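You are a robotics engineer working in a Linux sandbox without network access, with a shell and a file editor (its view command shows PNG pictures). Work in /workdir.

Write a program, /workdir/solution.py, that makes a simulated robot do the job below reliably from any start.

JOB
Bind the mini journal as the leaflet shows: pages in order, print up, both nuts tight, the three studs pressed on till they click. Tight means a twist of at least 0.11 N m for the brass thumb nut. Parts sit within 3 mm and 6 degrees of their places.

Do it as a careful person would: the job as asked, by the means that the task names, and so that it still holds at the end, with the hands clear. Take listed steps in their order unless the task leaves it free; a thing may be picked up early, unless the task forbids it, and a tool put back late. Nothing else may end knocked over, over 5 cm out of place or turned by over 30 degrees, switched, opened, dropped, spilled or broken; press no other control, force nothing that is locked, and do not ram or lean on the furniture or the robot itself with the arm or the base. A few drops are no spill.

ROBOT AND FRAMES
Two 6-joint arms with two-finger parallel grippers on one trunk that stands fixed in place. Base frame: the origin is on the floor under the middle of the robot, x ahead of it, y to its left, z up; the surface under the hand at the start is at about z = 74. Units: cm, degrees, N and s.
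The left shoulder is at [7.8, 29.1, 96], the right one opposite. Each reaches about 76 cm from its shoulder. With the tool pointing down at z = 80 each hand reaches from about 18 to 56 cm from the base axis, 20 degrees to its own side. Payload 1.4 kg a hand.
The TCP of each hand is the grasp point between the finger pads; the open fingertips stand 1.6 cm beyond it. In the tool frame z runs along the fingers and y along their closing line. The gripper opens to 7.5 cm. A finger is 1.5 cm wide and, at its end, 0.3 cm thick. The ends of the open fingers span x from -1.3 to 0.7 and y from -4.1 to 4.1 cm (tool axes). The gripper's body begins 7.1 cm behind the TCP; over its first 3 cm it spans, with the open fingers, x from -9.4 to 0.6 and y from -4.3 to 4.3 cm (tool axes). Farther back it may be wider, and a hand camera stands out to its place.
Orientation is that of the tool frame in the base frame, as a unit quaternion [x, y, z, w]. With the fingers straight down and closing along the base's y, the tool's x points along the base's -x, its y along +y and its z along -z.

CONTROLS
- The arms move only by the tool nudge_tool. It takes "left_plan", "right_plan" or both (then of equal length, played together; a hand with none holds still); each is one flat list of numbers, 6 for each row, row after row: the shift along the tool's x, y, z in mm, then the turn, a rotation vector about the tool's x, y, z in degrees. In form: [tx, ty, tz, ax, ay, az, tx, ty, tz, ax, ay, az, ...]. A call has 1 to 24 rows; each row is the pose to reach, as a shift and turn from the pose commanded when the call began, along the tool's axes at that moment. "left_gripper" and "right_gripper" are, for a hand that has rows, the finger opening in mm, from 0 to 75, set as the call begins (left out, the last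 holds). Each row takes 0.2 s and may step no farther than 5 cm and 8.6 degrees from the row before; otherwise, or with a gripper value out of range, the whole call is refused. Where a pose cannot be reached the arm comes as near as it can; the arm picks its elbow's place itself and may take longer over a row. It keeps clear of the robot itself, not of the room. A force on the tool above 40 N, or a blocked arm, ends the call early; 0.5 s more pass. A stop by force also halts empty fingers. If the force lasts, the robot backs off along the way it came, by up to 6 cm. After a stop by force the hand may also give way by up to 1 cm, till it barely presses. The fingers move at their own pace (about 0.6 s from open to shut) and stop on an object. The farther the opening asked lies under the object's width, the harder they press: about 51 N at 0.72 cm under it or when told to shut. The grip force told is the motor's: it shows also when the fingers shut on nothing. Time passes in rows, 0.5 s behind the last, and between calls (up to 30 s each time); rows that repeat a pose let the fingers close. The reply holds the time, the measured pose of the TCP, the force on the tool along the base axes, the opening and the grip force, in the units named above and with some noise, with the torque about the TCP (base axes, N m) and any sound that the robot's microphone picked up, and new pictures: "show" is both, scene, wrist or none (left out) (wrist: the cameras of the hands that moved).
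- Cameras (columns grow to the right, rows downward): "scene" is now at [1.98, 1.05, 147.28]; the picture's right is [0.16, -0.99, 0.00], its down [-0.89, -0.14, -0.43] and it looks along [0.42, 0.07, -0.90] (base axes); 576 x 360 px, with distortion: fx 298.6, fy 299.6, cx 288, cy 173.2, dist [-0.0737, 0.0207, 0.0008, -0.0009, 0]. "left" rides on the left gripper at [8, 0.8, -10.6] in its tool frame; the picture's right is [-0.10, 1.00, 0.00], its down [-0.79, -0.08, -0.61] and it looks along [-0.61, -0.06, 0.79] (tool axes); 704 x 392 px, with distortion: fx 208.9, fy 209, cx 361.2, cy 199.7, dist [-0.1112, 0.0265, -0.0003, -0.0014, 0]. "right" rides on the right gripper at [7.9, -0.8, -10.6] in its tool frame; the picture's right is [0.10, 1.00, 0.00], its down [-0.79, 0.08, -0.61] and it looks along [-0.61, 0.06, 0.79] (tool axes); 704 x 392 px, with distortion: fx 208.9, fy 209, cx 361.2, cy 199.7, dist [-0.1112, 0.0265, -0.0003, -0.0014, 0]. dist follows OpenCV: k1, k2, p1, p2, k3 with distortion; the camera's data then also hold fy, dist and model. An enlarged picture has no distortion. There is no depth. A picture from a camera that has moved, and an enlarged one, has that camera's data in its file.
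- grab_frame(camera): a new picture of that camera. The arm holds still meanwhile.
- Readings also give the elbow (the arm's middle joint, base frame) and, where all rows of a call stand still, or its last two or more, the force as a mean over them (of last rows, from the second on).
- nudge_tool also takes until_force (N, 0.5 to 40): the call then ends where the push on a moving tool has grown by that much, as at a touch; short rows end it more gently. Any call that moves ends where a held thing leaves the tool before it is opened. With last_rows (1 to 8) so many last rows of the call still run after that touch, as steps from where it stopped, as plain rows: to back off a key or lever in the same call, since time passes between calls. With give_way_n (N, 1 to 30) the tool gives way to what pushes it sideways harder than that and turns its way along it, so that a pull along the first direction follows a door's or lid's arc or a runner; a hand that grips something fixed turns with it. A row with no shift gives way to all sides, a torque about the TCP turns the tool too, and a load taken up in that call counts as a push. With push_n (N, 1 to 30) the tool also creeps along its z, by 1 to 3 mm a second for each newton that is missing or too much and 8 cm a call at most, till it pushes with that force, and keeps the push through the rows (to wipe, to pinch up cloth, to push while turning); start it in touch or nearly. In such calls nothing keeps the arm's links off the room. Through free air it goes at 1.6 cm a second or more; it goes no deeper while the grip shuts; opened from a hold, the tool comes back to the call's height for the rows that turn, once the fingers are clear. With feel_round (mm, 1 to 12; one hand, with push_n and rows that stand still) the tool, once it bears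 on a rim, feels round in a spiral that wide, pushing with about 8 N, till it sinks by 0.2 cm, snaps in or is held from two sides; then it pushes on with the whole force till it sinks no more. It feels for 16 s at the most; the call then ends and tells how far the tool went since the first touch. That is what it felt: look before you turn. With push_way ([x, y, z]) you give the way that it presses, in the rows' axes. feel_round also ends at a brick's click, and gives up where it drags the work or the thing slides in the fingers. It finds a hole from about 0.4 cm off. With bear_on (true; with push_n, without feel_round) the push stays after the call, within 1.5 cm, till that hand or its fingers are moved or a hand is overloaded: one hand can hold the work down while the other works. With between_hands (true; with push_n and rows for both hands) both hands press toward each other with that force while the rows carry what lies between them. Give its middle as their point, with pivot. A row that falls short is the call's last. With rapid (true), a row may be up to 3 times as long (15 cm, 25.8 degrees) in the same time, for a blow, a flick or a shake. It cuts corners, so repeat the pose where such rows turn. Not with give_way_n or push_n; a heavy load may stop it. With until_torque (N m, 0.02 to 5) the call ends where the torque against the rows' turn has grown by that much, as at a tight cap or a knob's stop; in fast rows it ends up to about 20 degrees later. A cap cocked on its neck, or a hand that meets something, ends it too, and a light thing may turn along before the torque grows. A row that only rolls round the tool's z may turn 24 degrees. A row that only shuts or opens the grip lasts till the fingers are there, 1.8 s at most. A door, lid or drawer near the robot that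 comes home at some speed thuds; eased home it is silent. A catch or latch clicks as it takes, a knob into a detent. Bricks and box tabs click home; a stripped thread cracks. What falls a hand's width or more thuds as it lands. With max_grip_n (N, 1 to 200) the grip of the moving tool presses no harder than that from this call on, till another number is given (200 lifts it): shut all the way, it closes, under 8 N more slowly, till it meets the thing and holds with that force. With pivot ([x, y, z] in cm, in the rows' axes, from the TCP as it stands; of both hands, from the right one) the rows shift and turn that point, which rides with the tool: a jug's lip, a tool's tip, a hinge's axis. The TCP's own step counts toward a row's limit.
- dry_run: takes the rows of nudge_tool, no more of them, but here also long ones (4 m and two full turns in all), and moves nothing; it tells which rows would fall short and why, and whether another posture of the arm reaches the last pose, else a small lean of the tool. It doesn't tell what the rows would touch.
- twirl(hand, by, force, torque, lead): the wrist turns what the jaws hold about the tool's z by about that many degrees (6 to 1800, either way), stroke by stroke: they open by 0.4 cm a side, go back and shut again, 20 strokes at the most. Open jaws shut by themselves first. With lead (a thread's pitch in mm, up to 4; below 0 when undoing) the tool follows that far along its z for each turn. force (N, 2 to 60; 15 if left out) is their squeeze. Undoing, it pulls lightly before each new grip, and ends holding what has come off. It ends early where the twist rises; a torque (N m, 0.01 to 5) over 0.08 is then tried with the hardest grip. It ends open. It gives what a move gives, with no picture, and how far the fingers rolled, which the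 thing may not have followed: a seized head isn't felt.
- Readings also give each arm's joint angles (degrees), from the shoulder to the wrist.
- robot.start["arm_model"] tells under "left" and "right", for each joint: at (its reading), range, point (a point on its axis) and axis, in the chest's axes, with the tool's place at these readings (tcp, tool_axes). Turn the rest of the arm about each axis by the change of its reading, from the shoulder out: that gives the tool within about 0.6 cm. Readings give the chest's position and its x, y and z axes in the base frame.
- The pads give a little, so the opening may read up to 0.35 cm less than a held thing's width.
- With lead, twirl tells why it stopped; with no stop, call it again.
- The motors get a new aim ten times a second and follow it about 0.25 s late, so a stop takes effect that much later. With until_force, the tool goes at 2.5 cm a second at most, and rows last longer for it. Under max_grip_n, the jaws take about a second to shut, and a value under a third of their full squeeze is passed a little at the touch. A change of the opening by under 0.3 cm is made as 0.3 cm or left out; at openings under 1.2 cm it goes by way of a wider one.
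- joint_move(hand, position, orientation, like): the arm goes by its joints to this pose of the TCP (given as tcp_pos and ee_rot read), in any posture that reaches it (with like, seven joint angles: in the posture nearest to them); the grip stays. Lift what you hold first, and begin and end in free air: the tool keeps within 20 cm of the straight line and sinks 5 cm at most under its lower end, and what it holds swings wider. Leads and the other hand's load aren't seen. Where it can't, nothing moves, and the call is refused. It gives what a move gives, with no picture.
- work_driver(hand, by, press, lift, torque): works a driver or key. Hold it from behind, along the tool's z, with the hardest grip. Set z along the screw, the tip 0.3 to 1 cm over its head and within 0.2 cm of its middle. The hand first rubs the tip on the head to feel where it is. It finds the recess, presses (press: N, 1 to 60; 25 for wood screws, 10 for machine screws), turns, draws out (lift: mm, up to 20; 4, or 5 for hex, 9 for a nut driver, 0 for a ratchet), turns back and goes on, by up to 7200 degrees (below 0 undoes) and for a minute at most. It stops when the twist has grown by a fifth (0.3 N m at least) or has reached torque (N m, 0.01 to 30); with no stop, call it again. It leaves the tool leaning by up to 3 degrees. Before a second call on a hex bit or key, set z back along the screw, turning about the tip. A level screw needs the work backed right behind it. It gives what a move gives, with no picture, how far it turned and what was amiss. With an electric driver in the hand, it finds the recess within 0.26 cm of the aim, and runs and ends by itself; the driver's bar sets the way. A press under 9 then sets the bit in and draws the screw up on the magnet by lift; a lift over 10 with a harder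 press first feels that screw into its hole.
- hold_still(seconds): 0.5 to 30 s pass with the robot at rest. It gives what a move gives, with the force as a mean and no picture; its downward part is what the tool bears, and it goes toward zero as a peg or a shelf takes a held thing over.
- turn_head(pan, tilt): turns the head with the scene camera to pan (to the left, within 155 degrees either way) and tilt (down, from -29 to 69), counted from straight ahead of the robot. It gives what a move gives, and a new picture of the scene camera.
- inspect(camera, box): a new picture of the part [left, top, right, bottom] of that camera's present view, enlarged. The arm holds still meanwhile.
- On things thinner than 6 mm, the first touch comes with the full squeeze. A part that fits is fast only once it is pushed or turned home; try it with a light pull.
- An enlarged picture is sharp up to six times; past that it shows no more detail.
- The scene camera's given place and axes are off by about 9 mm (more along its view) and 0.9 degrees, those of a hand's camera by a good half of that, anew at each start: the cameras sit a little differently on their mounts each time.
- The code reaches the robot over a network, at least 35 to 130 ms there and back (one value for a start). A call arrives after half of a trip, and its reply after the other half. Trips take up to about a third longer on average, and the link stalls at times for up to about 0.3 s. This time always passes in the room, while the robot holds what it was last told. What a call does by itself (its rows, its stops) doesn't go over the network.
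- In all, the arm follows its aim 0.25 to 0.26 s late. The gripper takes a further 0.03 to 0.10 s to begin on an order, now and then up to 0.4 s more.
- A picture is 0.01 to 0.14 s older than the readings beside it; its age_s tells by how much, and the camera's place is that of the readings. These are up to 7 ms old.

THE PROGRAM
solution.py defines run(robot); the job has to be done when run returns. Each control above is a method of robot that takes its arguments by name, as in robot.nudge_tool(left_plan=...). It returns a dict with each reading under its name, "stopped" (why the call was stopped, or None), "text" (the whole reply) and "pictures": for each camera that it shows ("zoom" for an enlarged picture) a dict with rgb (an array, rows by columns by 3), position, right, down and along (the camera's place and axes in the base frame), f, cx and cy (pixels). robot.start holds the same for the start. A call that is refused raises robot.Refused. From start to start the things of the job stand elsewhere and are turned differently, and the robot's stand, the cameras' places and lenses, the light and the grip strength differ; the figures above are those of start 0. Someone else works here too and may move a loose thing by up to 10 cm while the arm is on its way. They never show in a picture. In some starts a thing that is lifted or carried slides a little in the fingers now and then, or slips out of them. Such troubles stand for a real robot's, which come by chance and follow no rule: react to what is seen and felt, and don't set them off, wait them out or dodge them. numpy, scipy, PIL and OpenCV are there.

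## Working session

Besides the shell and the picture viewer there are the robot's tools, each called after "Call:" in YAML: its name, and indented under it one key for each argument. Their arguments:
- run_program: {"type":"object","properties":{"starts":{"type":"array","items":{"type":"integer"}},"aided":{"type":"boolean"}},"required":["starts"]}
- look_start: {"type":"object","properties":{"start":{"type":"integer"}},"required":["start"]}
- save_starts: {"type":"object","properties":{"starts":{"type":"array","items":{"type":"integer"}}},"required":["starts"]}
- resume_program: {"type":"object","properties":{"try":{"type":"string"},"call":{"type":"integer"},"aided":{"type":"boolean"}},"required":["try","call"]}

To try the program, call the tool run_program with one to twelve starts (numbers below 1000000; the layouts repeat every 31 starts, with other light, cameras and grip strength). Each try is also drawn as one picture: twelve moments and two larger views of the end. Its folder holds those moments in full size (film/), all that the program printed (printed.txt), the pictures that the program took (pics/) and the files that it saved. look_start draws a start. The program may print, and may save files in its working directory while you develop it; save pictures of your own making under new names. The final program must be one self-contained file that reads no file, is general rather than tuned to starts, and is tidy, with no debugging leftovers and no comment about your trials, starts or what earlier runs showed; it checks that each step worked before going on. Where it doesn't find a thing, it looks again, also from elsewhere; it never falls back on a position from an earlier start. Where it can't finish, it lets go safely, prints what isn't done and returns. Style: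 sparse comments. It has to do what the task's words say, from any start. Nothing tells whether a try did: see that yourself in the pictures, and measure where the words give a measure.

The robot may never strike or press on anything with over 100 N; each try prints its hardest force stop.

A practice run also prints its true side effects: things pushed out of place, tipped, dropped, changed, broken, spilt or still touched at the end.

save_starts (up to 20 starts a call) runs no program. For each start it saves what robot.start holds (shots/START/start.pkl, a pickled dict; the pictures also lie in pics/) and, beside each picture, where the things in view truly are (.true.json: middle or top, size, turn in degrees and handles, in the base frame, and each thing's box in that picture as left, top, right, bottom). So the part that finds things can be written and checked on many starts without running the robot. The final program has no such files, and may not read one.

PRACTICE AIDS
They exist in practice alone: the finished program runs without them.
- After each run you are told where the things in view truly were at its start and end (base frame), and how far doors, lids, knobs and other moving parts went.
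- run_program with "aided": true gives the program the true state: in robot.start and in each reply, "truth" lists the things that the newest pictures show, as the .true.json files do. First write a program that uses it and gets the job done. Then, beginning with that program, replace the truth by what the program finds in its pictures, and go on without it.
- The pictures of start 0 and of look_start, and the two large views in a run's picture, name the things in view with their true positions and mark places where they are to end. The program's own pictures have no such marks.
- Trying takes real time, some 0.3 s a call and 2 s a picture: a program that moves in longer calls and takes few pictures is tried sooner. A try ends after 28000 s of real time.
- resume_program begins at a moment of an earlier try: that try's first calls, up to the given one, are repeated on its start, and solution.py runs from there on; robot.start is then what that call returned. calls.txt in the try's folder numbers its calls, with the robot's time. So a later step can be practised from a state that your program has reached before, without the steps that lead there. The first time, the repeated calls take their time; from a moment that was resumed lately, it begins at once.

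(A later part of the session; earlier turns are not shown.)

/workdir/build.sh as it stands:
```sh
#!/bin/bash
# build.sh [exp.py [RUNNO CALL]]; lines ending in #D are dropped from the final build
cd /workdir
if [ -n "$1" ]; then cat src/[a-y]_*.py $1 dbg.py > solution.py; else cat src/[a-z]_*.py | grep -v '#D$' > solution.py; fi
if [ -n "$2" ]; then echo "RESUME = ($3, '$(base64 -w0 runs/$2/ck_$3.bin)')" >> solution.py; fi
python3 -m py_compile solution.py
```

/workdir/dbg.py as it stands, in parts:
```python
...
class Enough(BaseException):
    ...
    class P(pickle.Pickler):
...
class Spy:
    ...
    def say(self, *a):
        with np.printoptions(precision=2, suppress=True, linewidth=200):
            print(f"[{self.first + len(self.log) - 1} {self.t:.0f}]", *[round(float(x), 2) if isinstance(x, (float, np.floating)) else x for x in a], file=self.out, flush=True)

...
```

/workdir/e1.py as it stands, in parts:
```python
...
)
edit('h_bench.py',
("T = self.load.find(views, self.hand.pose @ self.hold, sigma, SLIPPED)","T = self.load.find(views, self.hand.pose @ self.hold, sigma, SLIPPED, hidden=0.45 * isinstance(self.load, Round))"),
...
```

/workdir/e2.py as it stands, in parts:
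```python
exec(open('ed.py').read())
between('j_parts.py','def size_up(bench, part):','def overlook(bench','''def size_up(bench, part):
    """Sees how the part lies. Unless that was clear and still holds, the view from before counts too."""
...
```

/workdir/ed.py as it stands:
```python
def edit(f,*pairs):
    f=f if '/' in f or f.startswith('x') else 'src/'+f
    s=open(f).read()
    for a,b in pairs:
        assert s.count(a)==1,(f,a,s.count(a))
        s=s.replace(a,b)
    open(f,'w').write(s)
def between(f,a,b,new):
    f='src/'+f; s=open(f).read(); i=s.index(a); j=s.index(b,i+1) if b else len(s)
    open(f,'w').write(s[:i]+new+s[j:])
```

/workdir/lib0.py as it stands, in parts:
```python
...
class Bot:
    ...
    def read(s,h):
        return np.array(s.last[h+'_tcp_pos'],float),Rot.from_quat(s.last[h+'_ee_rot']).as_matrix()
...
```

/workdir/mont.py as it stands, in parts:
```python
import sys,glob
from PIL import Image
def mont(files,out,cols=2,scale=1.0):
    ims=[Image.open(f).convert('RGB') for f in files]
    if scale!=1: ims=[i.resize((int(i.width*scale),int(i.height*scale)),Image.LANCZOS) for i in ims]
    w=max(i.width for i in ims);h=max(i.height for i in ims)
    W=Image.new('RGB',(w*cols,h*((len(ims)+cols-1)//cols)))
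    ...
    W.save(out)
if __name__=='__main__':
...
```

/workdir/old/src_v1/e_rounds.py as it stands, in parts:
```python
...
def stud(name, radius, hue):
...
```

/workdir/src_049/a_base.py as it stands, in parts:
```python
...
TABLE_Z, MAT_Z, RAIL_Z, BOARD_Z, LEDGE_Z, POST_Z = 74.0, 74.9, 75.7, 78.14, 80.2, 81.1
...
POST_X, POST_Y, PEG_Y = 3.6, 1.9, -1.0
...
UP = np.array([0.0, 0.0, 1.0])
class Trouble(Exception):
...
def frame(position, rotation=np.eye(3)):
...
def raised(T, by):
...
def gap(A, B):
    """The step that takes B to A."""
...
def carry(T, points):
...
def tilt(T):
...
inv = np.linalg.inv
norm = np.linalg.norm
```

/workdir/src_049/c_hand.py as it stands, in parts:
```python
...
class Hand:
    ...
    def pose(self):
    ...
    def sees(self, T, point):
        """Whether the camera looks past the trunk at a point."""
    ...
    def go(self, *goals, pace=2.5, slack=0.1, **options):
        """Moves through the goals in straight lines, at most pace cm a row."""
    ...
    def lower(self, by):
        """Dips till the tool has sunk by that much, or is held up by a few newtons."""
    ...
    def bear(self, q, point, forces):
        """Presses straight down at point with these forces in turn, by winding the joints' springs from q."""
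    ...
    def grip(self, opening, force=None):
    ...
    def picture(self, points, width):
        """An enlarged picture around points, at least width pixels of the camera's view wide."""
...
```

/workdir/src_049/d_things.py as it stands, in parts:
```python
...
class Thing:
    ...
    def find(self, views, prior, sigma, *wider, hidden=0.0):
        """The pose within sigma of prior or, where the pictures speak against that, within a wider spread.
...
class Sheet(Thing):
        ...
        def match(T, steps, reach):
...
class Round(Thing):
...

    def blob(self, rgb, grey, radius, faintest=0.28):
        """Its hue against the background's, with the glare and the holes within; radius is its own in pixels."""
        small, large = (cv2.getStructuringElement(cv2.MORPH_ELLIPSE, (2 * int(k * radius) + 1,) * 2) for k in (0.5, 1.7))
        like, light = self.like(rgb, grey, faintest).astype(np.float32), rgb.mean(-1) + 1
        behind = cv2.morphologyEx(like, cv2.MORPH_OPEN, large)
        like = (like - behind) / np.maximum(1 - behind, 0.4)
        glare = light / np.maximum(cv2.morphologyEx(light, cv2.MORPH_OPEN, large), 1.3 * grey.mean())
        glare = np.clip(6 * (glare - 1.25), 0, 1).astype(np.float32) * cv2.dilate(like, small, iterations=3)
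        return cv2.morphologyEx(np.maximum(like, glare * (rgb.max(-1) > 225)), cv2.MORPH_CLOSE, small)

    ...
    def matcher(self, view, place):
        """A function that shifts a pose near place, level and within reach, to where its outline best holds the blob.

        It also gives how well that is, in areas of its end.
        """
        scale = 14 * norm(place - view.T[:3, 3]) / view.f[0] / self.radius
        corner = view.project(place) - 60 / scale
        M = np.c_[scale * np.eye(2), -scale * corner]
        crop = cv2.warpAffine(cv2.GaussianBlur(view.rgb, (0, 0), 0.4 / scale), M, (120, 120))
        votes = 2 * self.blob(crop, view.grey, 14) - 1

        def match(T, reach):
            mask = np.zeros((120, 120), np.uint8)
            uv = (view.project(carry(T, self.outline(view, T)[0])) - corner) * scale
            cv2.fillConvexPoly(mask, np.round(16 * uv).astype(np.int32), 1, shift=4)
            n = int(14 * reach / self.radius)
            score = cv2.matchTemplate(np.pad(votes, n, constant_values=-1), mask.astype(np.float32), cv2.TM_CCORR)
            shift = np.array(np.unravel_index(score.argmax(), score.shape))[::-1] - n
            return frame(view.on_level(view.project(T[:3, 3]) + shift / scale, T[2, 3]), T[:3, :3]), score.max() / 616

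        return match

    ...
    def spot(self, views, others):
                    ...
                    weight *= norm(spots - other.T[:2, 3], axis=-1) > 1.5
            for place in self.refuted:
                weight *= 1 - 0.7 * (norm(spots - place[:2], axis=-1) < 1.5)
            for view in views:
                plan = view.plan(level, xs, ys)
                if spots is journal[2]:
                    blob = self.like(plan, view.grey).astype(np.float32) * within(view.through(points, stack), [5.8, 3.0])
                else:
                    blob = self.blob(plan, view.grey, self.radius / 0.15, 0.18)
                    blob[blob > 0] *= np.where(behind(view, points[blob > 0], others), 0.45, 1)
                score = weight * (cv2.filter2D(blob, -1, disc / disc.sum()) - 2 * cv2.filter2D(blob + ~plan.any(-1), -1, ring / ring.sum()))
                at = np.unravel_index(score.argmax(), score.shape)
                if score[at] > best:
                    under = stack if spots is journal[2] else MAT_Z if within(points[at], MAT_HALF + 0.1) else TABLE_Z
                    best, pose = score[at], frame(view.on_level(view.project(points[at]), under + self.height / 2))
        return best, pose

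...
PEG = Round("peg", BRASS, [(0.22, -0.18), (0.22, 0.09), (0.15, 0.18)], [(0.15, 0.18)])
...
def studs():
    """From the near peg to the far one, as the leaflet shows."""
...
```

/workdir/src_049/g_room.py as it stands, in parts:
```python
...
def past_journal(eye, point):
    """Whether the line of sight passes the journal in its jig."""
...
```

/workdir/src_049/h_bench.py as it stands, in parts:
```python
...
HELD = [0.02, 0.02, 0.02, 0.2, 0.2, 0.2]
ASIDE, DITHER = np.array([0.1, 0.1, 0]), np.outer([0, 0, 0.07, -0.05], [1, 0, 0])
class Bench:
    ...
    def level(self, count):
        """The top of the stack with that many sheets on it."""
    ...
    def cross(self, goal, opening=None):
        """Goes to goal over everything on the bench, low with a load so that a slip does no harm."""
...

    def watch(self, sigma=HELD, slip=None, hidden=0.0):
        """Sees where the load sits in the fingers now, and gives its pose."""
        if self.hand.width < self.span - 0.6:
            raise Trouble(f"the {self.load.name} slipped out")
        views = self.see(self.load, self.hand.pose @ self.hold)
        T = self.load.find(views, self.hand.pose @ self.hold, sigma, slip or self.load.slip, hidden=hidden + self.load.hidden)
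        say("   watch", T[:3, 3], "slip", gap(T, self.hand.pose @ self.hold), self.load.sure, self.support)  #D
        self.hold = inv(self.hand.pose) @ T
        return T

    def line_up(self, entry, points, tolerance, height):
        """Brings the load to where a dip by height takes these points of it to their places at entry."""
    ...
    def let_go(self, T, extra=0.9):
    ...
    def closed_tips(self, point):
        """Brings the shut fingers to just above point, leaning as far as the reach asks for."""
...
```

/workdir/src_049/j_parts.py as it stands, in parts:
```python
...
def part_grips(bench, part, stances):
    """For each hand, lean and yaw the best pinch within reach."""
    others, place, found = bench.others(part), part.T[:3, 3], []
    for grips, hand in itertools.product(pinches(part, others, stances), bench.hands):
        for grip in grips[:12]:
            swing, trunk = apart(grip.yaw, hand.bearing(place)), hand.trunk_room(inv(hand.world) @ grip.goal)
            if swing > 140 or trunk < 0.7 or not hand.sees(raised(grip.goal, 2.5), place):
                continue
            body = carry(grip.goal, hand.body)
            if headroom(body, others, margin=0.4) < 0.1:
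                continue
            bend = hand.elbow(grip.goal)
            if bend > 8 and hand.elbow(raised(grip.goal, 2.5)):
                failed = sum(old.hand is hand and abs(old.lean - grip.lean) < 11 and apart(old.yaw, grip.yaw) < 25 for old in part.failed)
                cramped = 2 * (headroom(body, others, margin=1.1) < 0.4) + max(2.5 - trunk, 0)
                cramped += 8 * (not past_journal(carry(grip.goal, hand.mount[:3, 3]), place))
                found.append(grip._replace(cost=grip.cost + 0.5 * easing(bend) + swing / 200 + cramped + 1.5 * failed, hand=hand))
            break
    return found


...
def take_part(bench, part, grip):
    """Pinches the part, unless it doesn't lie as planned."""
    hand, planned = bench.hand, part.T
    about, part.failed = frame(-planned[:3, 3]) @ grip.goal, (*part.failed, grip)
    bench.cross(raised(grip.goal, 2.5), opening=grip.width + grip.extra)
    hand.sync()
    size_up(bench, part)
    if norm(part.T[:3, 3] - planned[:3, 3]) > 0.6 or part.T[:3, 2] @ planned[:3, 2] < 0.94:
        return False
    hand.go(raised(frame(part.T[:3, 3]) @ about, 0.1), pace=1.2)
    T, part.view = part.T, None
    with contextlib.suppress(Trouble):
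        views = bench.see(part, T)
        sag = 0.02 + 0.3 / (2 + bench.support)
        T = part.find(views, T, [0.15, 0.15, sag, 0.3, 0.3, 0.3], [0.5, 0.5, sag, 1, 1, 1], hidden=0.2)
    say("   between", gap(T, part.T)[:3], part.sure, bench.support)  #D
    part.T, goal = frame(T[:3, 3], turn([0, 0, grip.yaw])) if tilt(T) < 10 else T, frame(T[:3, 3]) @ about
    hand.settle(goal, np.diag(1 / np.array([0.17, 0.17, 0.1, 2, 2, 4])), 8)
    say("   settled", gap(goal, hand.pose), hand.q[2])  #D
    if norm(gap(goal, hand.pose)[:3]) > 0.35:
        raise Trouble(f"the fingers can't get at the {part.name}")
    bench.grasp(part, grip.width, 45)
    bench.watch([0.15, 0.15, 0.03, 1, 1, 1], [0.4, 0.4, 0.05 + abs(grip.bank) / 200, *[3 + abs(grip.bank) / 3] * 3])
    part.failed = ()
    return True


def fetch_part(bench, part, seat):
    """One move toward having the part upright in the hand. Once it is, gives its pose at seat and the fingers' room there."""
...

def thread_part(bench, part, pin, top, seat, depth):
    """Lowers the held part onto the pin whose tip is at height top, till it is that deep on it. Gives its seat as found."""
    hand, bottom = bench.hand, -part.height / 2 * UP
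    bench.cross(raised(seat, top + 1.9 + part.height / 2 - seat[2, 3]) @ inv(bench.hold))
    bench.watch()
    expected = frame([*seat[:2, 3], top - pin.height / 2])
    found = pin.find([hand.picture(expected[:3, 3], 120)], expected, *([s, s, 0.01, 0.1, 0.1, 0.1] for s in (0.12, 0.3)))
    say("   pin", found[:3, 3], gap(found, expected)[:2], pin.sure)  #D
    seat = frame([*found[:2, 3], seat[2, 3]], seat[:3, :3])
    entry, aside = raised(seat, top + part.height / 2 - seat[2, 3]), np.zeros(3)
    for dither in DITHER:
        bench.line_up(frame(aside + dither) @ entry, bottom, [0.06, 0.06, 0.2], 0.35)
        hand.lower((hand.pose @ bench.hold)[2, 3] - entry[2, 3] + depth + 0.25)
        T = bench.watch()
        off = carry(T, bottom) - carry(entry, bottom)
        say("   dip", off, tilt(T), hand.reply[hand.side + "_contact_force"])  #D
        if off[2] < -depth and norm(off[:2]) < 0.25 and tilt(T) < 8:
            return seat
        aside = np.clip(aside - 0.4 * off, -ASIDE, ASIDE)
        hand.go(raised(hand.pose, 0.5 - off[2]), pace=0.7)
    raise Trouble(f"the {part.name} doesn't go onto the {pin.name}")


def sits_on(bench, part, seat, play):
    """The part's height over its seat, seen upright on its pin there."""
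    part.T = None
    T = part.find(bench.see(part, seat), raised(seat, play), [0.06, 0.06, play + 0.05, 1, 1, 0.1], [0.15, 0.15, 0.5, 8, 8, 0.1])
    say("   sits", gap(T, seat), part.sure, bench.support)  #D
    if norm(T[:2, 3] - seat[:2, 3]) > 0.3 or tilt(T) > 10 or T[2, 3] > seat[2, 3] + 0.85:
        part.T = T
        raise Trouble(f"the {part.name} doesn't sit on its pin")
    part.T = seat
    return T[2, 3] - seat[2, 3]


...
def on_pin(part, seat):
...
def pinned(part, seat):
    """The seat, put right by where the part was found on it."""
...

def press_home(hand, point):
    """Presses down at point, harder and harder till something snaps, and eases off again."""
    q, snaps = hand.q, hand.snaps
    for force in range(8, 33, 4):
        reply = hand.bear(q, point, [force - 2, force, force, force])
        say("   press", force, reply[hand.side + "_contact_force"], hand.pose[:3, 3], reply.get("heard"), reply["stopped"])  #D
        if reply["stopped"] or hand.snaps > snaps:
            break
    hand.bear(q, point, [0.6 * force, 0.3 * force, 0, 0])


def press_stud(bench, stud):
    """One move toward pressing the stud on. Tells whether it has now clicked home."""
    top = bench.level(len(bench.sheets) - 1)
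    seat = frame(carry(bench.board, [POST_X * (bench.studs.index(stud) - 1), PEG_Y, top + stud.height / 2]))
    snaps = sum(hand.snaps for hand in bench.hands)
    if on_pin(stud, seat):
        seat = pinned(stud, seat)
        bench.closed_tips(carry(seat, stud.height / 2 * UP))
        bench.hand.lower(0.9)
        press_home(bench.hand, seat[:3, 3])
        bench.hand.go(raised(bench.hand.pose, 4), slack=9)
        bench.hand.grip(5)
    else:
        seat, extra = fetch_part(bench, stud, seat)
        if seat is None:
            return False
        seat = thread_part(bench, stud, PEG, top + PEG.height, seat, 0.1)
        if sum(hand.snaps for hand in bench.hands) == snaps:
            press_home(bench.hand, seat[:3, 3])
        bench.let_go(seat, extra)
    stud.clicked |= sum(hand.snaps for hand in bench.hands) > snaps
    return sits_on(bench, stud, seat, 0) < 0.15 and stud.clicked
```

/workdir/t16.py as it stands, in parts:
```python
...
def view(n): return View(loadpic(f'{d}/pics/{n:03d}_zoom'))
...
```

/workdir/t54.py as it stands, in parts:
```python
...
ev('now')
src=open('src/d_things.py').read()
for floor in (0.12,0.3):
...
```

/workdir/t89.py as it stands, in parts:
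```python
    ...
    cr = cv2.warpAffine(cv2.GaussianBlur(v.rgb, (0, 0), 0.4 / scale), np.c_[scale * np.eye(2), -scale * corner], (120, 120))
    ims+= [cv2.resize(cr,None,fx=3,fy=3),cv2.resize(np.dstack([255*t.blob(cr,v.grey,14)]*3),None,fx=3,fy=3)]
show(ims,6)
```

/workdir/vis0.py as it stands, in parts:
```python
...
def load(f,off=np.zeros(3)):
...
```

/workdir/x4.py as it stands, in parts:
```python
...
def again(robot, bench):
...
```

View /workdir/pics/m.png

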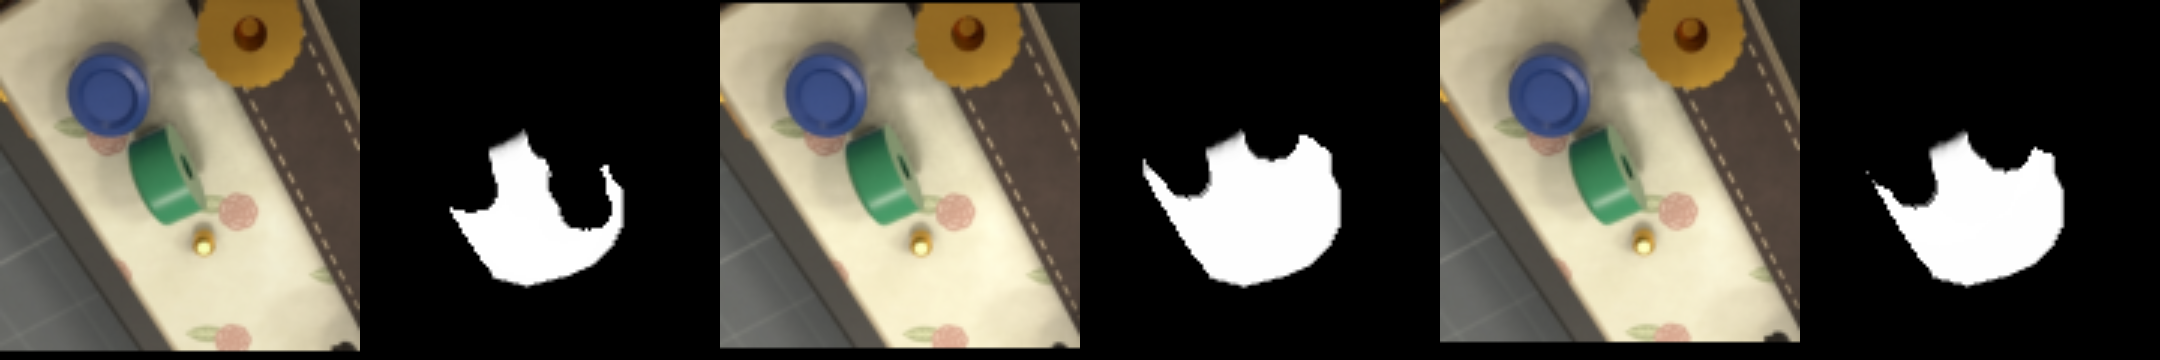

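```bash
cd /workdir; python3 - <<'E'
exec(open('ed.py').read())
edit('d_things.py',('''    def blob(self, rgb, grey, radius, faintest=0.28):
        """Its hue against the background's, with the glare and the holes within; radius is its own in pixels."""''',
'''    def blob(self, rgb, grey, radius, level, faintest=0.28):
        """Its hue against the background's, with the holes within and, but on the light cover, the glare; radius is in pixels."""'''),
('''glare * (rgb.max(-1) > 225))''','''glare * (rgb.max(-1) > 225) * (level < BOARD_Z))'''),
('''self.blob(crop, view.grey, 14)''','''self.blob(crop, view.grey, 14, place[2])'''),
('''self.blob(plan, view.grey, self.radius / 0.15, 0.18)''','''self.blob(plan, view.grey, self.radius / 0.15, level, 0.18)'''))
E
sed -i 's/t.blob(cr,v.grey,14)/t.blob(cr,v.grey,14,80)/' t89.py; python3 t89.py; cat ed.py
```

```text
0.87 0.63 [-1.83 -0.75 80.78] 86 -96
0.82 0.58 [-1.83 -0.74 80.78] 94 84
0.82 0.58 [-1.84 -0.75 80.78] 84 -91
0.8 0.57 [-1.83 -0.74 80.78] 94 84
0.89 0.65 [-1.85 -0.8  80.78] 86 -95
0.87 0.62 [-1.86 -0.8  80.79] 85 -92
0.85 0.6 [-1.85 -0.79 80.78] 94 84
0.85 0.6 [-1.86 -0.8  80.78] 86 -95
0.89 0.65 [-1.84 -0.74 80.78] 86 -95
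0.89 0.65 [-1.84 -0.74 80.78] 86 -96
0.87 0.63 [-1.84 -0.74 80.79] 84 -91
0.82 0.58 [-1.83 -0.74 80.78] 94 84
def edit(f,*pairs):
    f=f if '/' in f or f.startswith('x') else 'src/'+f
    s=open(f).read()
    for a,b in pairs:
        assert s.count(a)==1,(f,a,s.count(a))
        s=s.replace(a,b)
    open(f,'w').write(s)
def between(f,a,b,new):
    f='src/'+f; s=open(f).read(); i=s.index(a); j=s.index(b,i+1) if b else len(s)
    open(f,'w').write(s[:i]+new+s[j:])
```

```bash
cd /workdir; cat > t90.py <<'E'
import glob,re,pickle,numpy as np,sys
np.set_printoptions(linewidth=200,suppress=True,precision=2)
num=lambda s:np.array([float(x) for x in re.findall(r'-?\d+\.?\d*(?:e-?\d+)?',s)])
things=lambda r:(lambda t:t['things'] if isinstance(t,dict) else t or [])(r.get('truth'))
out=[]
for d in sorted(glob.glob('runs/04[5689]_*')):
    log=pickle.load(open(d+'/log.pkl','rb')); L=open(d+'/dbg.txt').read().split('\n')
    for i,l in enumerate(L):
        m=re.match(r'\[(\d+) \d+\] == (\w+ \w+) \S+ (\w+) lean (\S+)',l)
        if m: name,side,lean=m.group(2),m.group(3),m.group(4)
        if 'settled' in l and 'watch' in L[i+1]:
            c=int(l[1:].split()[0]); a=max(k for k in range(c+1) if log[k][0]=='nudge_tool'); g=c+1
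            key=name.split()[0]+' cover' if 'stud' in name else 'nut'
            pa,pg=(np.array(log[k][2][side+'_tcp_pos']) for k in (a,g))
            def tr(k):
                t=[np.array(x['centre']) for x in things(log[k][2]) if key in x['name']]
                return min(t,key=lambda p:np.linalg.norm(p-pa)) if t else None
            ta,tg=tr(c),tr(g+2)
            if ta is None or tg is None: continue
            out.append((d[5:],c,name,lean,pg-pa,tg-ta,log[g][2][side+'_contact_force'],num(L[i+1])[-1]))
H=np.array([o[4] for o in out]); P=np.array([o[5] for o in out]); print(len(out),H.mean(0),H.std(0),P.mean(0),P.std(0))
print(np.unique(P[:,2].round(1),return_counts=True), np.percentile([o[7] for o in out],[0,5,10,25,50]))
for z in (0,0.1,0.2,0.3):
    s=np.abs(P[:,2]-z)<.05; print(z,np.percentile(H[s,2],[0,25,50,75,100]) if s.any() else '')
for o in out:
    if o[5][2]>0.15: print(*o)
E
python3 t90.py
```

```text
226 [ 0.01 -0.    0.02] [0.07 0.06 0.09] [-0.    0.01  0.07] [0.07 0.06 0.1 ]
(array([0. , 0.1, 0.2, 0.3, 1.2]), array([105, 101,  15,   4,   1])) [ 0.    9.25 11.   15.25 27.  ]
0 [-0.09 -0.01  0.    0.02  0.58]
0.1 [-0.12 -0.01  0.    0.01  0.2 ]
0.2 [-0.03 -0.01  0.02  0.09  0.2 ]
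0.3 [0.04 0.17 0.23 0.26 0.32]
045_start37 688 blue stud 0 [-0.1  -0.09  0.2 ] [0.  0.  0.2] [1.9, -0.5, 0.3] 18.0
046_start125 726 green stud 35 [-0.03  0.09  0.32] [0.1 0.  0.3] [-4.1, -2.9, 0.5] 18.0
046_start125 845 red stud 0 [-0.04  0.01 -0.03] [-0.1  0.   0.2] [-0.2, -1.1, -0.6] 36.0
046_start133 638 blue stud 15 [ 0.   -0.05 -0.02] [0.  0.  0.2] [1.1, 0.3, -0.1] 50.0
046_start136 691 blue stud 0 [ 0.15 -0.03  0.08] [0.1 0.  0.2] [1.2, -0.2, 0.0] 44.0
046_start147 612 blue stud 15 [0.01 0.03 0.  ] [ 0.  -0.1  0.2] [0.1, -0.7, -0.4] 9.0
048_start157 990 red stud 20 [0.15 0.01 0.21] [0.  0.  0.3] [-3.1, 0.4, 1.1] 12.0
048_start162 490 near nut 30 [ 0.22 -0.12  0.99] [ 0.3 -0.1  1.2] [-1.2, 0.4, 0.5] 7.0
048_start162 909 green stud 0 [ 0.03 -0.01  0.05] [0.  0.  0.2] [-0.8, -0.8, -0.9] 13.0
048_start170 739 green stud 0 [-0.08  0.02  0.19] [0.  0.  0.2] [-2.5, 0.5, -0.2] 45.0
048_start170 806 red stud 20 [0.01 0.02 0.04] [-0.1 -0.1  0.3] [-2.7, 1.6, 0.2] 17.0
048_start171 660 green stud 0 [-0.02  0.1  -0.03] [-0.1  0.   0.2] [0.3, 1.3, 0.4] 55.0
048_start171 821 red stud 0 [0.03 0.05 0.02] [0.  0.  0.2] [0.5, 0.6, -0.2] 27.0
048_start174 779 green stud 0 [-0.03  0.02  0.  ] [0.  0.  0.2] [1.6, 0.5, 0.0] 39.0
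048_start183 763 green stud 0 [-0.06 -0.01  0.11] [0.  0.  0.2] [-0.3, 0.4, 0.1] 36.0
049_start219 690 red stud 20 [-0.03  0.1   0.18] [0.  0.  0.2] [-1.7, 1.3, -0.1] 16.0
049_start224 629 green stud 20 [0.05 0.09 0.  ] [-0.1  0.1  0.2] [1.1, -1.0, -0.4] 31.0
049_start239 576 green stud 0 [ 0.15  0.07 -0.02] [0.  0.  0.2] [-0.8, 0.3, 0.0] 54.0
049_start244 624 blue stud 0 [-0.02 -0.05  0.04] [0.  0.  0.2] [-0.9, 1.5, 0.8] 15.0
049_start246 663 red stud 0 [ 0.1  -0.04  0.24] [0.  0.  0.3] [0.4, 0.1, -0.9] 58.0
```

```bash
cd /workdir; python3 - <<'E'
exec(open('ed.py').read())
edit('h_bench.py',('''    def watch(self, sigma=HELD, slip=None, hidden=0.0):
        """Sees where the load sits in the fingers now, and gives its pose."""''','''    def watch(self, sigma=HELD, slip=None, hidden=0.0, level=None):
        """Sees where the load sits in the fingers now, and gives its pose. level is its height, if that is known."""'''),
('''        T = self.load.find(views, self.hand.pose @ self.hold, sigma, slip or self.load.slip, hidden=hidden + self.load.hidden)
''','''        T = self.hand.pose @ self.hold
        T[2, 3] = level or T[2, 3]
        T = self.load.find(views, T, sigma, slip or self.load.slip, hidden=hidden + self.load.hidden)
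'''))
edit('j_parts.py',('''    """Pinches the part, unless it doesn't lie as planned."""''','''    """Pinches the part, unless it doesn't lie as planned. The grip may lift it, so it is set back to be measured."""'''),
('''    bench.watch([0.15, 0.15, 0.03, 1, 1, 1], [0.4, 0.4, 0.05 + abs(grip.bank) / 200, *[3 + abs(grip.bank) / 3] * 3])
''','''    hand.lower(0.35)
    say("   grounded", hand.reply[hand.side + "_contact_force"])  #D
    bench.watch([0.15, 0.15, 0.03, 1, 1, 1], [0.4, 0.4, 0.05 + abs(grip.bank) / 200, *[3 + abs(grip.bank) / 3] * 3], level=T[2, 3])
'''))
between('j_parts.py','def thread_part','def sits_on','''def press_home(hand, point):
    """Presses down at point, harder and harder till something snaps, and eases off again. Tells whether it snapped."""
    q, snaps = hand.q, hand.snaps
    for force in range(8, 33, 4):
        reply = hand.bear(q, point, [force - 2, force, force, force])
        say("   press", force, reply[hand.side + "_contact_force"], hand.pose[:3, 3], reply.get("heard"), reply["stopped"])  #D
        if reply["stopped"] or hand.snaps > snaps:
            break
    hand.bear(q, point, [0.6 * force, 0.3 * force, 0, 0])
    return hand.snaps > snaps


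def thread_part(bench, part, pin, top, seat, depth):
    """Lowers the held part that deep onto the pin whose tip is at height top, a stud till it snaps. Gives its seat as found.

    Where it is held up on the tip, that tells how far from the camera it truly sits.
    """
    hand, bottom = bench.hand, -part.height / 2 * UP
    bench.cross(raised(seat, top + 1.9 + part.height / 2 - seat[2, 3]) @ inv(bench.hold))
    bench.watch()
    expected = frame([*seat[:2, 3], top - pin.height / 2])
    found = pin.find([hand.picture(expected[:3, 3], 120)], expected, *([s, s, 0.01, 0.1, 0.1, 0.1] for s in (0.12, 0.3)))
    say("   pin", found[:3, 3], gap(found, expected)[:2], pin.sure)  #D
    seat = frame([*found[:2, 3], seat[2, 3]], seat[:3, :3])
    entry, aside, snaps = raised(seat, top + part.height / 2 - seat[2, 3]), np.zeros(3), hand.snaps
    for dither in DITHER:
        bench.line_up(frame(aside + dither) @ entry, bottom, [0.06, 0.06, 0.2], 0.35)
        hand.lower((hand.pose @ bench.hold)[2, 3] - entry[2, 3] + depth + 0.25)
        T = bench.watch()
        off, sight = carry(T, bottom) - carry(entry, bottom), bench.hold[:3, 3] - hand.mount[:3, 3]
        say("   dip", off, tilt(T), hand.reply[hand.side + "_contact_force"])  #D
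        entered = off[2] < -depth and norm(off[:2]) < 0.25 and tilt(T) < 8
        if (hand.snaps > snaps or entered and press_home(hand, seat[:3, 3])) if pin is PEG else entered:
            return seat
        if abs(off[2]) < 0.3:
            bench.hold[:3, 3] -= 0.8 * off[2] * sight / (hand.pose[2, :3] @ sight)
        aside = np.clip(aside - 0.4 * off, -ASIDE, ASIDE)
        hand.go(raised(hand.pose, 0.5 - off[2]), pace=0.7)
    raise Trouble(f"the {part.name} doesn't go onto the {pin.name}")


''')
s=open('src/j_parts.py').read(); i=s.rindex('def press_home'); s=s[:i]+'''def press_stud(bench, stud):
    """One move toward pressing the stud on. Tells whether it has clicked and is seen to sit home."""
    top = bench.level(len(bench.sheets) - 1)
    seat = frame(carry(bench.board, [POST_X * (bench.studs.index(stud) - 1), PEG_Y, top + stud.height / 2]))
    if stud.clicked and on_pin(stud, seat):
        seat = pinned(stud, seat)
        bench.closed_tips(carry(seat, stud.height / 2 * UP))
        bench.hand.lower(0.9)
        press_home(bench.hand, seat[:3, 3])
        bench.hand.go(raised(bench.hand.pose, 4), slack=9)
        bench.hand.grip(5)
    else:
        seat, extra = fetch_part(bench, stud, seat)
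        if seat is None:
            return False
        seat, stud.clicked = thread_part(bench, stud, PEG, top + PEG.height, seat, 0.1), True
        bench.let_go(seat, extra)
    return sits_on(bench, stud, seat, 0) < 0.15
'''
open('src/j_parts.py','w').write(s)
E
./build.sh x4.py; grep -h -A1 "snap" runs/04[4-9]_*/dbg.txt | grep -E "sits" | awk '{print $0}' | sed 's/.*sits//' | python3 -c "
import sys,re,numpy as np
A=np.array([[float(x) for x in re.findall(r'-?\d+\.?\d*',l)] for l in sys.stdin]); print(len(A),np.percentile(A[:,[0,1,2,6]],[0,5,50,95,100],axis=0))"; grep -h -A1 "snap" runs/04[4-9]_*/dbg.txt | grep -v -E "sits|snap|--"; sed -n '/\[640 /,/\[700 /p' runs/049_start244/dbg.txt | cut -c1-200; sed -n '/\[65[0-9] /,/\[700 /p' runs/049_start244/dbg.txt | cut -c1-200 | head -30
```

```text
109 [[-0.07  -0.09  -0.07   0.48 ]
 [-0.06  -0.05  -0.05   0.538]
 [-0.01   0.01  -0.01   0.87 ]
 [ 0.04   0.06  -0.     0.926]
 [ 0.08   0.1    0.04   0.95 ]]
[640 1140]    watch [-3.45 -1.03 81.02] slip [ 0.   -0.    0.    0.02 -0.   -0.  ] 0.67 92
[640 1140]    line [-0.94 -0.15  0.    0.32 -0.02  0.    0.22] 84.4
[643 1143]    watch [-3.54 -0.95 80.44] slip [ 0.01  0.    0.    0.    0.01 -0.01] 0.67 89
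[643 1143]    dip [ 0.03  0.01 -0.33] 0.14 [-0.6, 0.7, 0.0]
[644 1145]    press 8 [0.5, -0.2, 5.8] [-3.59 -0.91 81.93] None None
[645 1146]    press 12 [0.8, -0.2, 10.5] [-3.61 -0.9  81.88] None None
[646 1147]    press 16 [0.3, -1.7, 14.8] [-3.58 -0.85 81.82] None None
[647 1149]    press 20 [1.0, -1.3, 17.9] [-3.61 -0.9  81.66] snap None
[652 1153]    sits [-0.    0.01 -0.    0.01  0.53  0.  ] 0.88 108
[652 1153] DONE blue stud
[652 1153] CHECKPOINT 652
[658 1166]    lies [-16.18 -18.58  74.45] tilt 0.0 -100.9 [1.87, 0.9, 0.88] 0.82 True 61 [([21.3, -15.1, 74.4], -42.0, 0)]
[658 1166] == green stud 1.96 right lean -10 yaw 0 cost 1.62 then -10 0 [-10.12  -3.22] 1.7 1.6 bank 0
[662 1174]    still [-0.01  0.    0.  ] 0.73 36
[665 1176]    between [0. 0. 0.] 0.13 29
[666 1178]    settled [-0.04  0.01 -0.01 -0.07  0.29  0.57] 135.0
[669 1179] TROUBLE the green stud isn't where it was expected
[676 1188]    watch [  2.41 -27.92  76.81] slip [ 0.05  0.01  0.05  0.    0.01 -0.  ] 0.7 71
[678 1190]    set down [  2.26 -27.9   75.75] 20.5 [ 0.2  -0.01 -0.03 -0.21 -0.13 -0.08]
[683 1195]    lies [  2.47 -27.96  75.35] tilt 0.01 26.34 [1.9, 1.08, 1.05] 0.87 True 110 [([40.0, -24.4, 75.3], -32.0, 0)]
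[683 1195] == green stud -0.44 right lean 0 yaw 30 cost 1.31 then None 0 None 1.7 1.6 bank 0
[687 1204]    still [0.06 0.1  0.  ] 0.82 82
[690 1206]    between [-0.02 -0.01 -0.  ] 0.65 70
[692 1209]    settled [ 0.   -0.08 -0.01 -0.35  0.41 -0.08] 107.0
[695 1210]    watch [  2.55 -27.83  75.34] slip [ 0.08  0.04 -0.    0.36  0.13  0.04] 0.62 74
[698 1215]    watch [ 0.08 -0.86 82.81] slip [-0.01 -0.   -0.   -0.03  0.02  0.  ] 0.55 66
[699 1215]    pin [ 0.06 -1.04 80.14] [ 0.09 -0.07] 0.97
[701 1215]    watch [ 0.08 -0.83 82.86] slip [-0.    0.04  0.03 -0.02  0.02 -0.  ] 0.67 66
[701 1215]    line [ 6.57  4.74  0.08 -5.22  0.04 -0.06 -0.01] 61.9
[704 1218]    watch [ 0.08 -0.82 81.37] slip [ 0.    0.01  0.01 -0.01  0.03 -0.  ] 0.53 64
[704 1218]    line [ 1.81 -1.16  0.   -0.74 -0.06  0.03 -0.01] 65.2
[707 1220]    watch [ 0.22 -1.03 81.07] slip [ 0.01 -0.   -0.   -0.05  0.04 -0.  ] 0.5 67
[707 1220]    line [-1.63  1.14  0.02  0.14  0.13  0.02 -0.03] 64.9
[712 1224]    watch [ 0.11 -0.94 81.13] slip [-0.01 -0.   -0.   -0.05  0.02 -0.  ] 0.47 65
[712 1224]    line [ 0.47 -0.08  0.02 -0.02  0.1  -0.05 -0.12] 64.8
[716 1228]    watch [ 0.04 -1.03 80.49] slip [0.01 0.01 0.   0.   0.05 0.  ] 0.38 63
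[716 1228]    dip [-0.03  0.01 -0.28] 0.63 [-0.4, -0.6, -0.8]
[717 1230]    press 8 [0.3, 0.1, 6.6] [-0.02 -1.61 81.81] None None
[718 1231]    press 12 [0.7, 1.9, 11.4] [-0.   -1.62 81.75] None None
[719 1233]    press 16 [-0.7, -0.1, 14.4] [-0.06 -1.6  81.67] None None
[720 1234]    press 20 [1.0, 0.8, 17.3] [-0.07 -1.58 81.51] snap None
[725 1238]    sits [-0.03  0.01  0.   -0.39  0.22  0.  ] 0.93 81
[725 1238] DONE green stud
[725 1238] CHECKPOINT 725
[728 1242]    lies [-3.71 -8.28 75.35] tilt 0.01 -58.94 [2.36, 1.36, 1.32] 1.0 True 93 [([33.8, -4.8, 75.3], 86.0, 0)]
[728 1242] == red stud -0.69 left lean 0 yaw 290 cost 1.31 then None 0 None 1.9 1.6 bank 0
[735 1267]    still [ 0.03  0.04 -0.  ] 0.93 57
[738 1269]    between [-0.  0.  0.] 0.88 40
[739 1271]    settled [-0.01 -0.04  0.07  0.16 -0.2  -0.86] 67.6
[742 1272]    watch [-3.69 -8.23 75.37] slip [-0.04  0.02  0.    0.51  0.31 -0.15] 0.62 45
[745 1276]    watch [ 3.81 -0.83 82.9 ] slip [ 0.    0.01 -0.    0.07 -0.01 -0.01] 0.72 119
[746 1276]    pin [ 3.64 -1.04 80.14] [ 0.07 -0.08] 0.92
[748 1276]    watch [ 3.8  -0.83 82.9 ] slip [ 0.    0.    0.    0.05 -0.01 -0.  ] 0.72 119
[748 1276]    line [  6.36 -11.04   0.11  -5.32  -0.1    0.01  -0.03] 61.5
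[751 1279]    watch [ 3.73 -1.32 81.07] slip [-0.   -0.    0.    0.07  0.01 -0.01] 0.65 110
[751 1279]    line [-0.09  3.59 -0.01  0.18  0.08 -0.03  0.02] 63.5
[754 1280]    watch [ 3.7  -1.11 80.93] slip [ 0.    0.   -0.    0.05  0.02 -0.  ] 0.57 108
[754 1280]    line [-0.19  0.45 -0.01  0.58  0.02 -0.07  0.23] 64.1
[757 1283]    watch [ 3.58 -0.99 80.56] slip [-0.   -0.   -0.    0.06  0.02 -0.  ] 0.7 106
[757 1283]    dip [-0.07  0.05 -0.21] 0.37 [-2.8, 2.0, -0.8]
[758 1285]    press 8 [0.2, -1.5, 7.3] [ 3.28 -0.57 81.87] None None
[759 1286]    press 12 [1.1, -2.4, 13.1] [ 3.28 -0.57 81.77] None None
[760 1287]    press 16 [0.3, -0.3, 14.0] [ 3.26 -0.56 81.71] None None
[761 1289]    press 20 [0.6, 0.3, 18.0] [ 3.28 -0.57 81.55] snap None
[766 1293]    sits [-0.04  0.02 -0.01  0.04  0.09  0.  ] 0.9 130
[766 1293] DONE red stud
[652 1153]    sits [-0.    0.01 -0.    0.01  0.53  0.  ] 0.88 108
[652 1153] DONE blue stud
[652 1153] CHECKPOINT 652
[658 1166]    lies [-16.18 -18.58  74.45] tilt 0.0 -100.9 [1.87, 0.9, 0.88] 0.82 True 61 [([21.3, -15.1, 74.4], -42.0, 0)]
[658 1166] == green stud 1.96 right lean -10 yaw 0 cost 1.62 then -10 0 [-10.12  -3.22] 1.7 1.6 bank 0
[662 1174]    still [-0.01  0.    0.  ] 0.73 36
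[665 1176]    between [0. 0. 0.] 0.13 29
[666 1178]    settled [-0.04  0.01 -0.01 -0.07  0.29  0.57] 135.0
[669 1179] TROUBLE the green stud isn't where it was expected
[676 1188]    watch [  2.41 -27.92  76.81] slip [ 0.05  0.01  0.05  0.    0.01 -0.  ] 0.7 71
[678 1190]    set down [  2.26 -27.9   75.75] 20.5 [ 0.2  -0.01 -0.03 -0.21 -0.13 -0.08]
[683 1195]    lies [  2.47 -27.96  75.35] tilt 0.01 26.34 [1.9, 1.08, 1.05] 0.87 True 110 [([40.0, -24.4, 75.3], -32.0, 0)]
[683 1195] == green stud -0.44 right lean 0 yaw 30 cost 1.31 then None 0 None 1.7 1.6 bank 0
[687 1204]    still [0.06 0.1  0.  ] 0.82 82
[690 1206]    between [-0.02 -0.01 -0.  ] 0.65 70
[692 1209]    settled [ 0.   -0.08 -0.01 -0.35  0.41 -0.08] 107.0
[695 1210]    watch [  2.55 -27.83  75.34] slip [ 0.08  0.04 -0.    0.36  0.13  0.04] 0.62 74
[698 1215]    watch [ 0.08 -0.86 82.81] slip [-0.01 -0.   -0.   -0.03  0.02  0.  ] 0.55 66
[699 1215]    pin [ 0.06 -1.04 80.14] [ 0.09 -0.07] 0.97
[701 1215]    watch [ 0.08 -0.83 82.86] slip [-0.    0.04  0.03 -0.02  0.02 -0.  ] 0.67 66
[701 1215]    line [ 6.57  4.74  0.08 -5.22  0.04 -0.06 -0.01] 61.9
[704 1218]    watch [ 0.08 -0.82 81.37] slip [ 0.    0.01  0.01 -0.01  0.03 -0.  ] 0.53 64
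[704 1218]    line [ 1.81 -1.16  0.   -0.74 -0.06  0.03 -0.01] 65.2
[707 1220]    watch [ 0.22 -1.03 81.07] slip [ 0.01 -0.   -0.   -0.05  0.04 -0.  ] 0.5 67
[707 1220]    line [-1.63  1.14  0.02  0.14  0.13  0.02 -0.03] 64.9
[712 1224]    watch [ 0.11 -0.94 81.13] slip [-0.01 -0.   -0.   -0.05  0.02 -0.  ] 0.47 65
[712 1224]    line [ 0.47 -0.08  0.02 -0.02  0.1  -0.05 -0.12] 64.8
[716 1228]    watch [ 0.04 -1.03 80.49] slip [0.01 0.01 0.   0.   0.05 0.  ] 0.38 63
[716 1228]    dip [-0.03  0.01 -0.28] 0.63 [-0.4, -0.6, -0.8]
[717 1230]    press 8 [0.3, 0.1, 6.6] [-0.02 -1.61 81.81] None None
```

```bash
cd /workdir; python3 mont.py 49_244 662 665 669 716 c2 s0.8
```

```text
(no output)
```

View /workdir/pics/m.png

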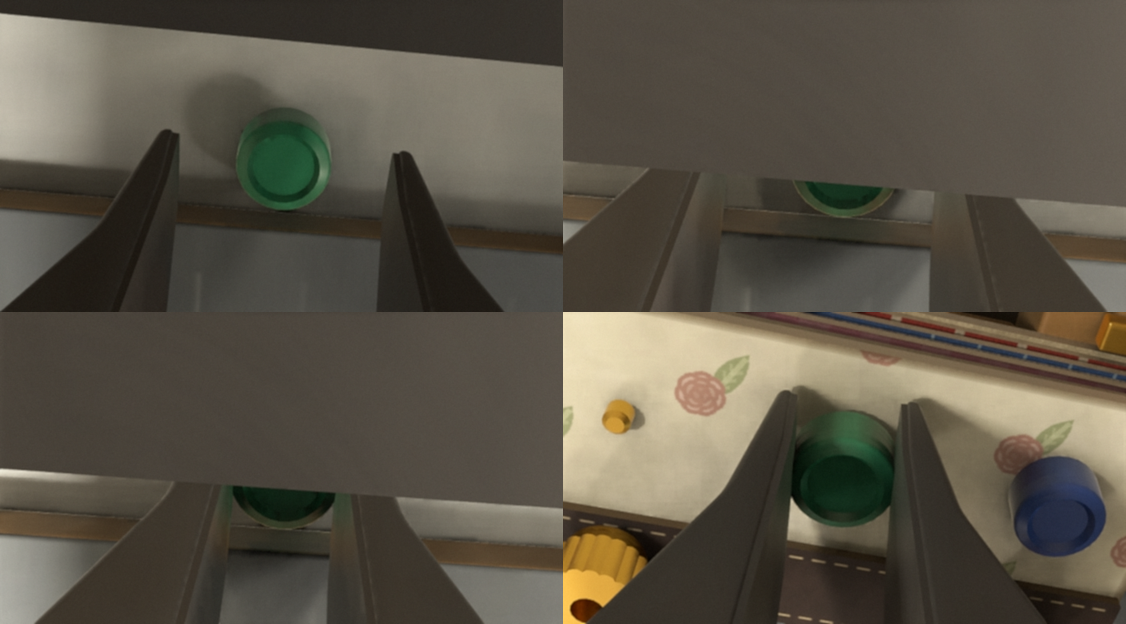

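```bash
cd /workdir; python3 - <<'E'
exec(open('ed.py').read())
edit('j_parts.py',('''cramped += 8 * (not past_journal(carry(grip.goal, hand.mount[:3, 3]), place))''','''cramped += 8 * (not past_journal(carry(grip.goal, hand.mount[:3, 3]), place)) + 2 * (not hand.sees(grip.goal, place))'''))
E
python3 t61.py 049 2>&1 | tail -14; ./build.sh x4.py; cp -r src src_050
```

```text
049_start21 l14 15 1 S-0.00 S0.03 [11 -0.07 0.09(102,107) 0.12(102,93) 0.08(102,86) 0.25(102,76) 0.35(102,62) S0.35
049_start21 l14 15 1 S-0.03 S0.02 S0.01 [8 -0.02 0.13(93,62) 0.15(87,62) 0.21(73,62) 0.29(59,62) S0.29
049_start22 l14 15 1 S0.01 S0.05 S0.02 S-0.04 [9 -0.02 0.13(-5,179) 0.19(-5,165) 0.23(-5,151) S0.23
049_start22 l14 15 1 S0.05 S-0.02 S0.04 S0.04 [8 -0.09 0.06(-35,151) 0.18(-39,151) 0.23(-53,151) S0.23
049_start23 l14 15 1 S0.00 S0.02 S0.06 S0.03 [9 -0.04 0.08(-132,-1) 0.21(-132,-16) 0.27(-132,-30) S0.27
049_start23 l14 15 1 S0.02 S0.02 S0.02 S0.06 [8 -0.04 0.16(-158,-30) 0.19(-173,-30) 0.25(173,-30) S0.25
049_start23 l14 15 1 S0.00 S0.02 S0.01 S-0.00 [9 -0.05 0.09(146,121) 0.19(146,107) 0.27(146,93) S0.27
049_start23 l14 15 1 S0.04 S0.06 S0.01 [9 -0.06 0.1(125,93) 0.18(111,93) 0.21(96,93) 0.25(82,93) S0.25
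049_start24 l14 15 1 S-0.01 S0.01 S0.05 [9 -0.05 0.19(175,127) 0.11(175,115) 0.19(175,112) 0.22(175,98) S0.22
049_start24 l14 15 1 S-0.00 S0.02 S0.05 [8 -0.08 0.13(172,98) 0.04(166,98) 0.25(156,98) 0.25(142,98) S0.25
049_start24 l14 15 1 S-0.01 S0.01 [11 -0.03 0.12(21,6) 0.12(7,6) 0.16(-8,6) 0.23(-22,6) 0.4(-36,6) S0.40
049_start24 l14 15 1 S-0.03 S0.01 S0.00 S0.03 [8 -0.03 0.18(-36,51) 0.18(-36,36) 0.24(-36,22) S0.24
```

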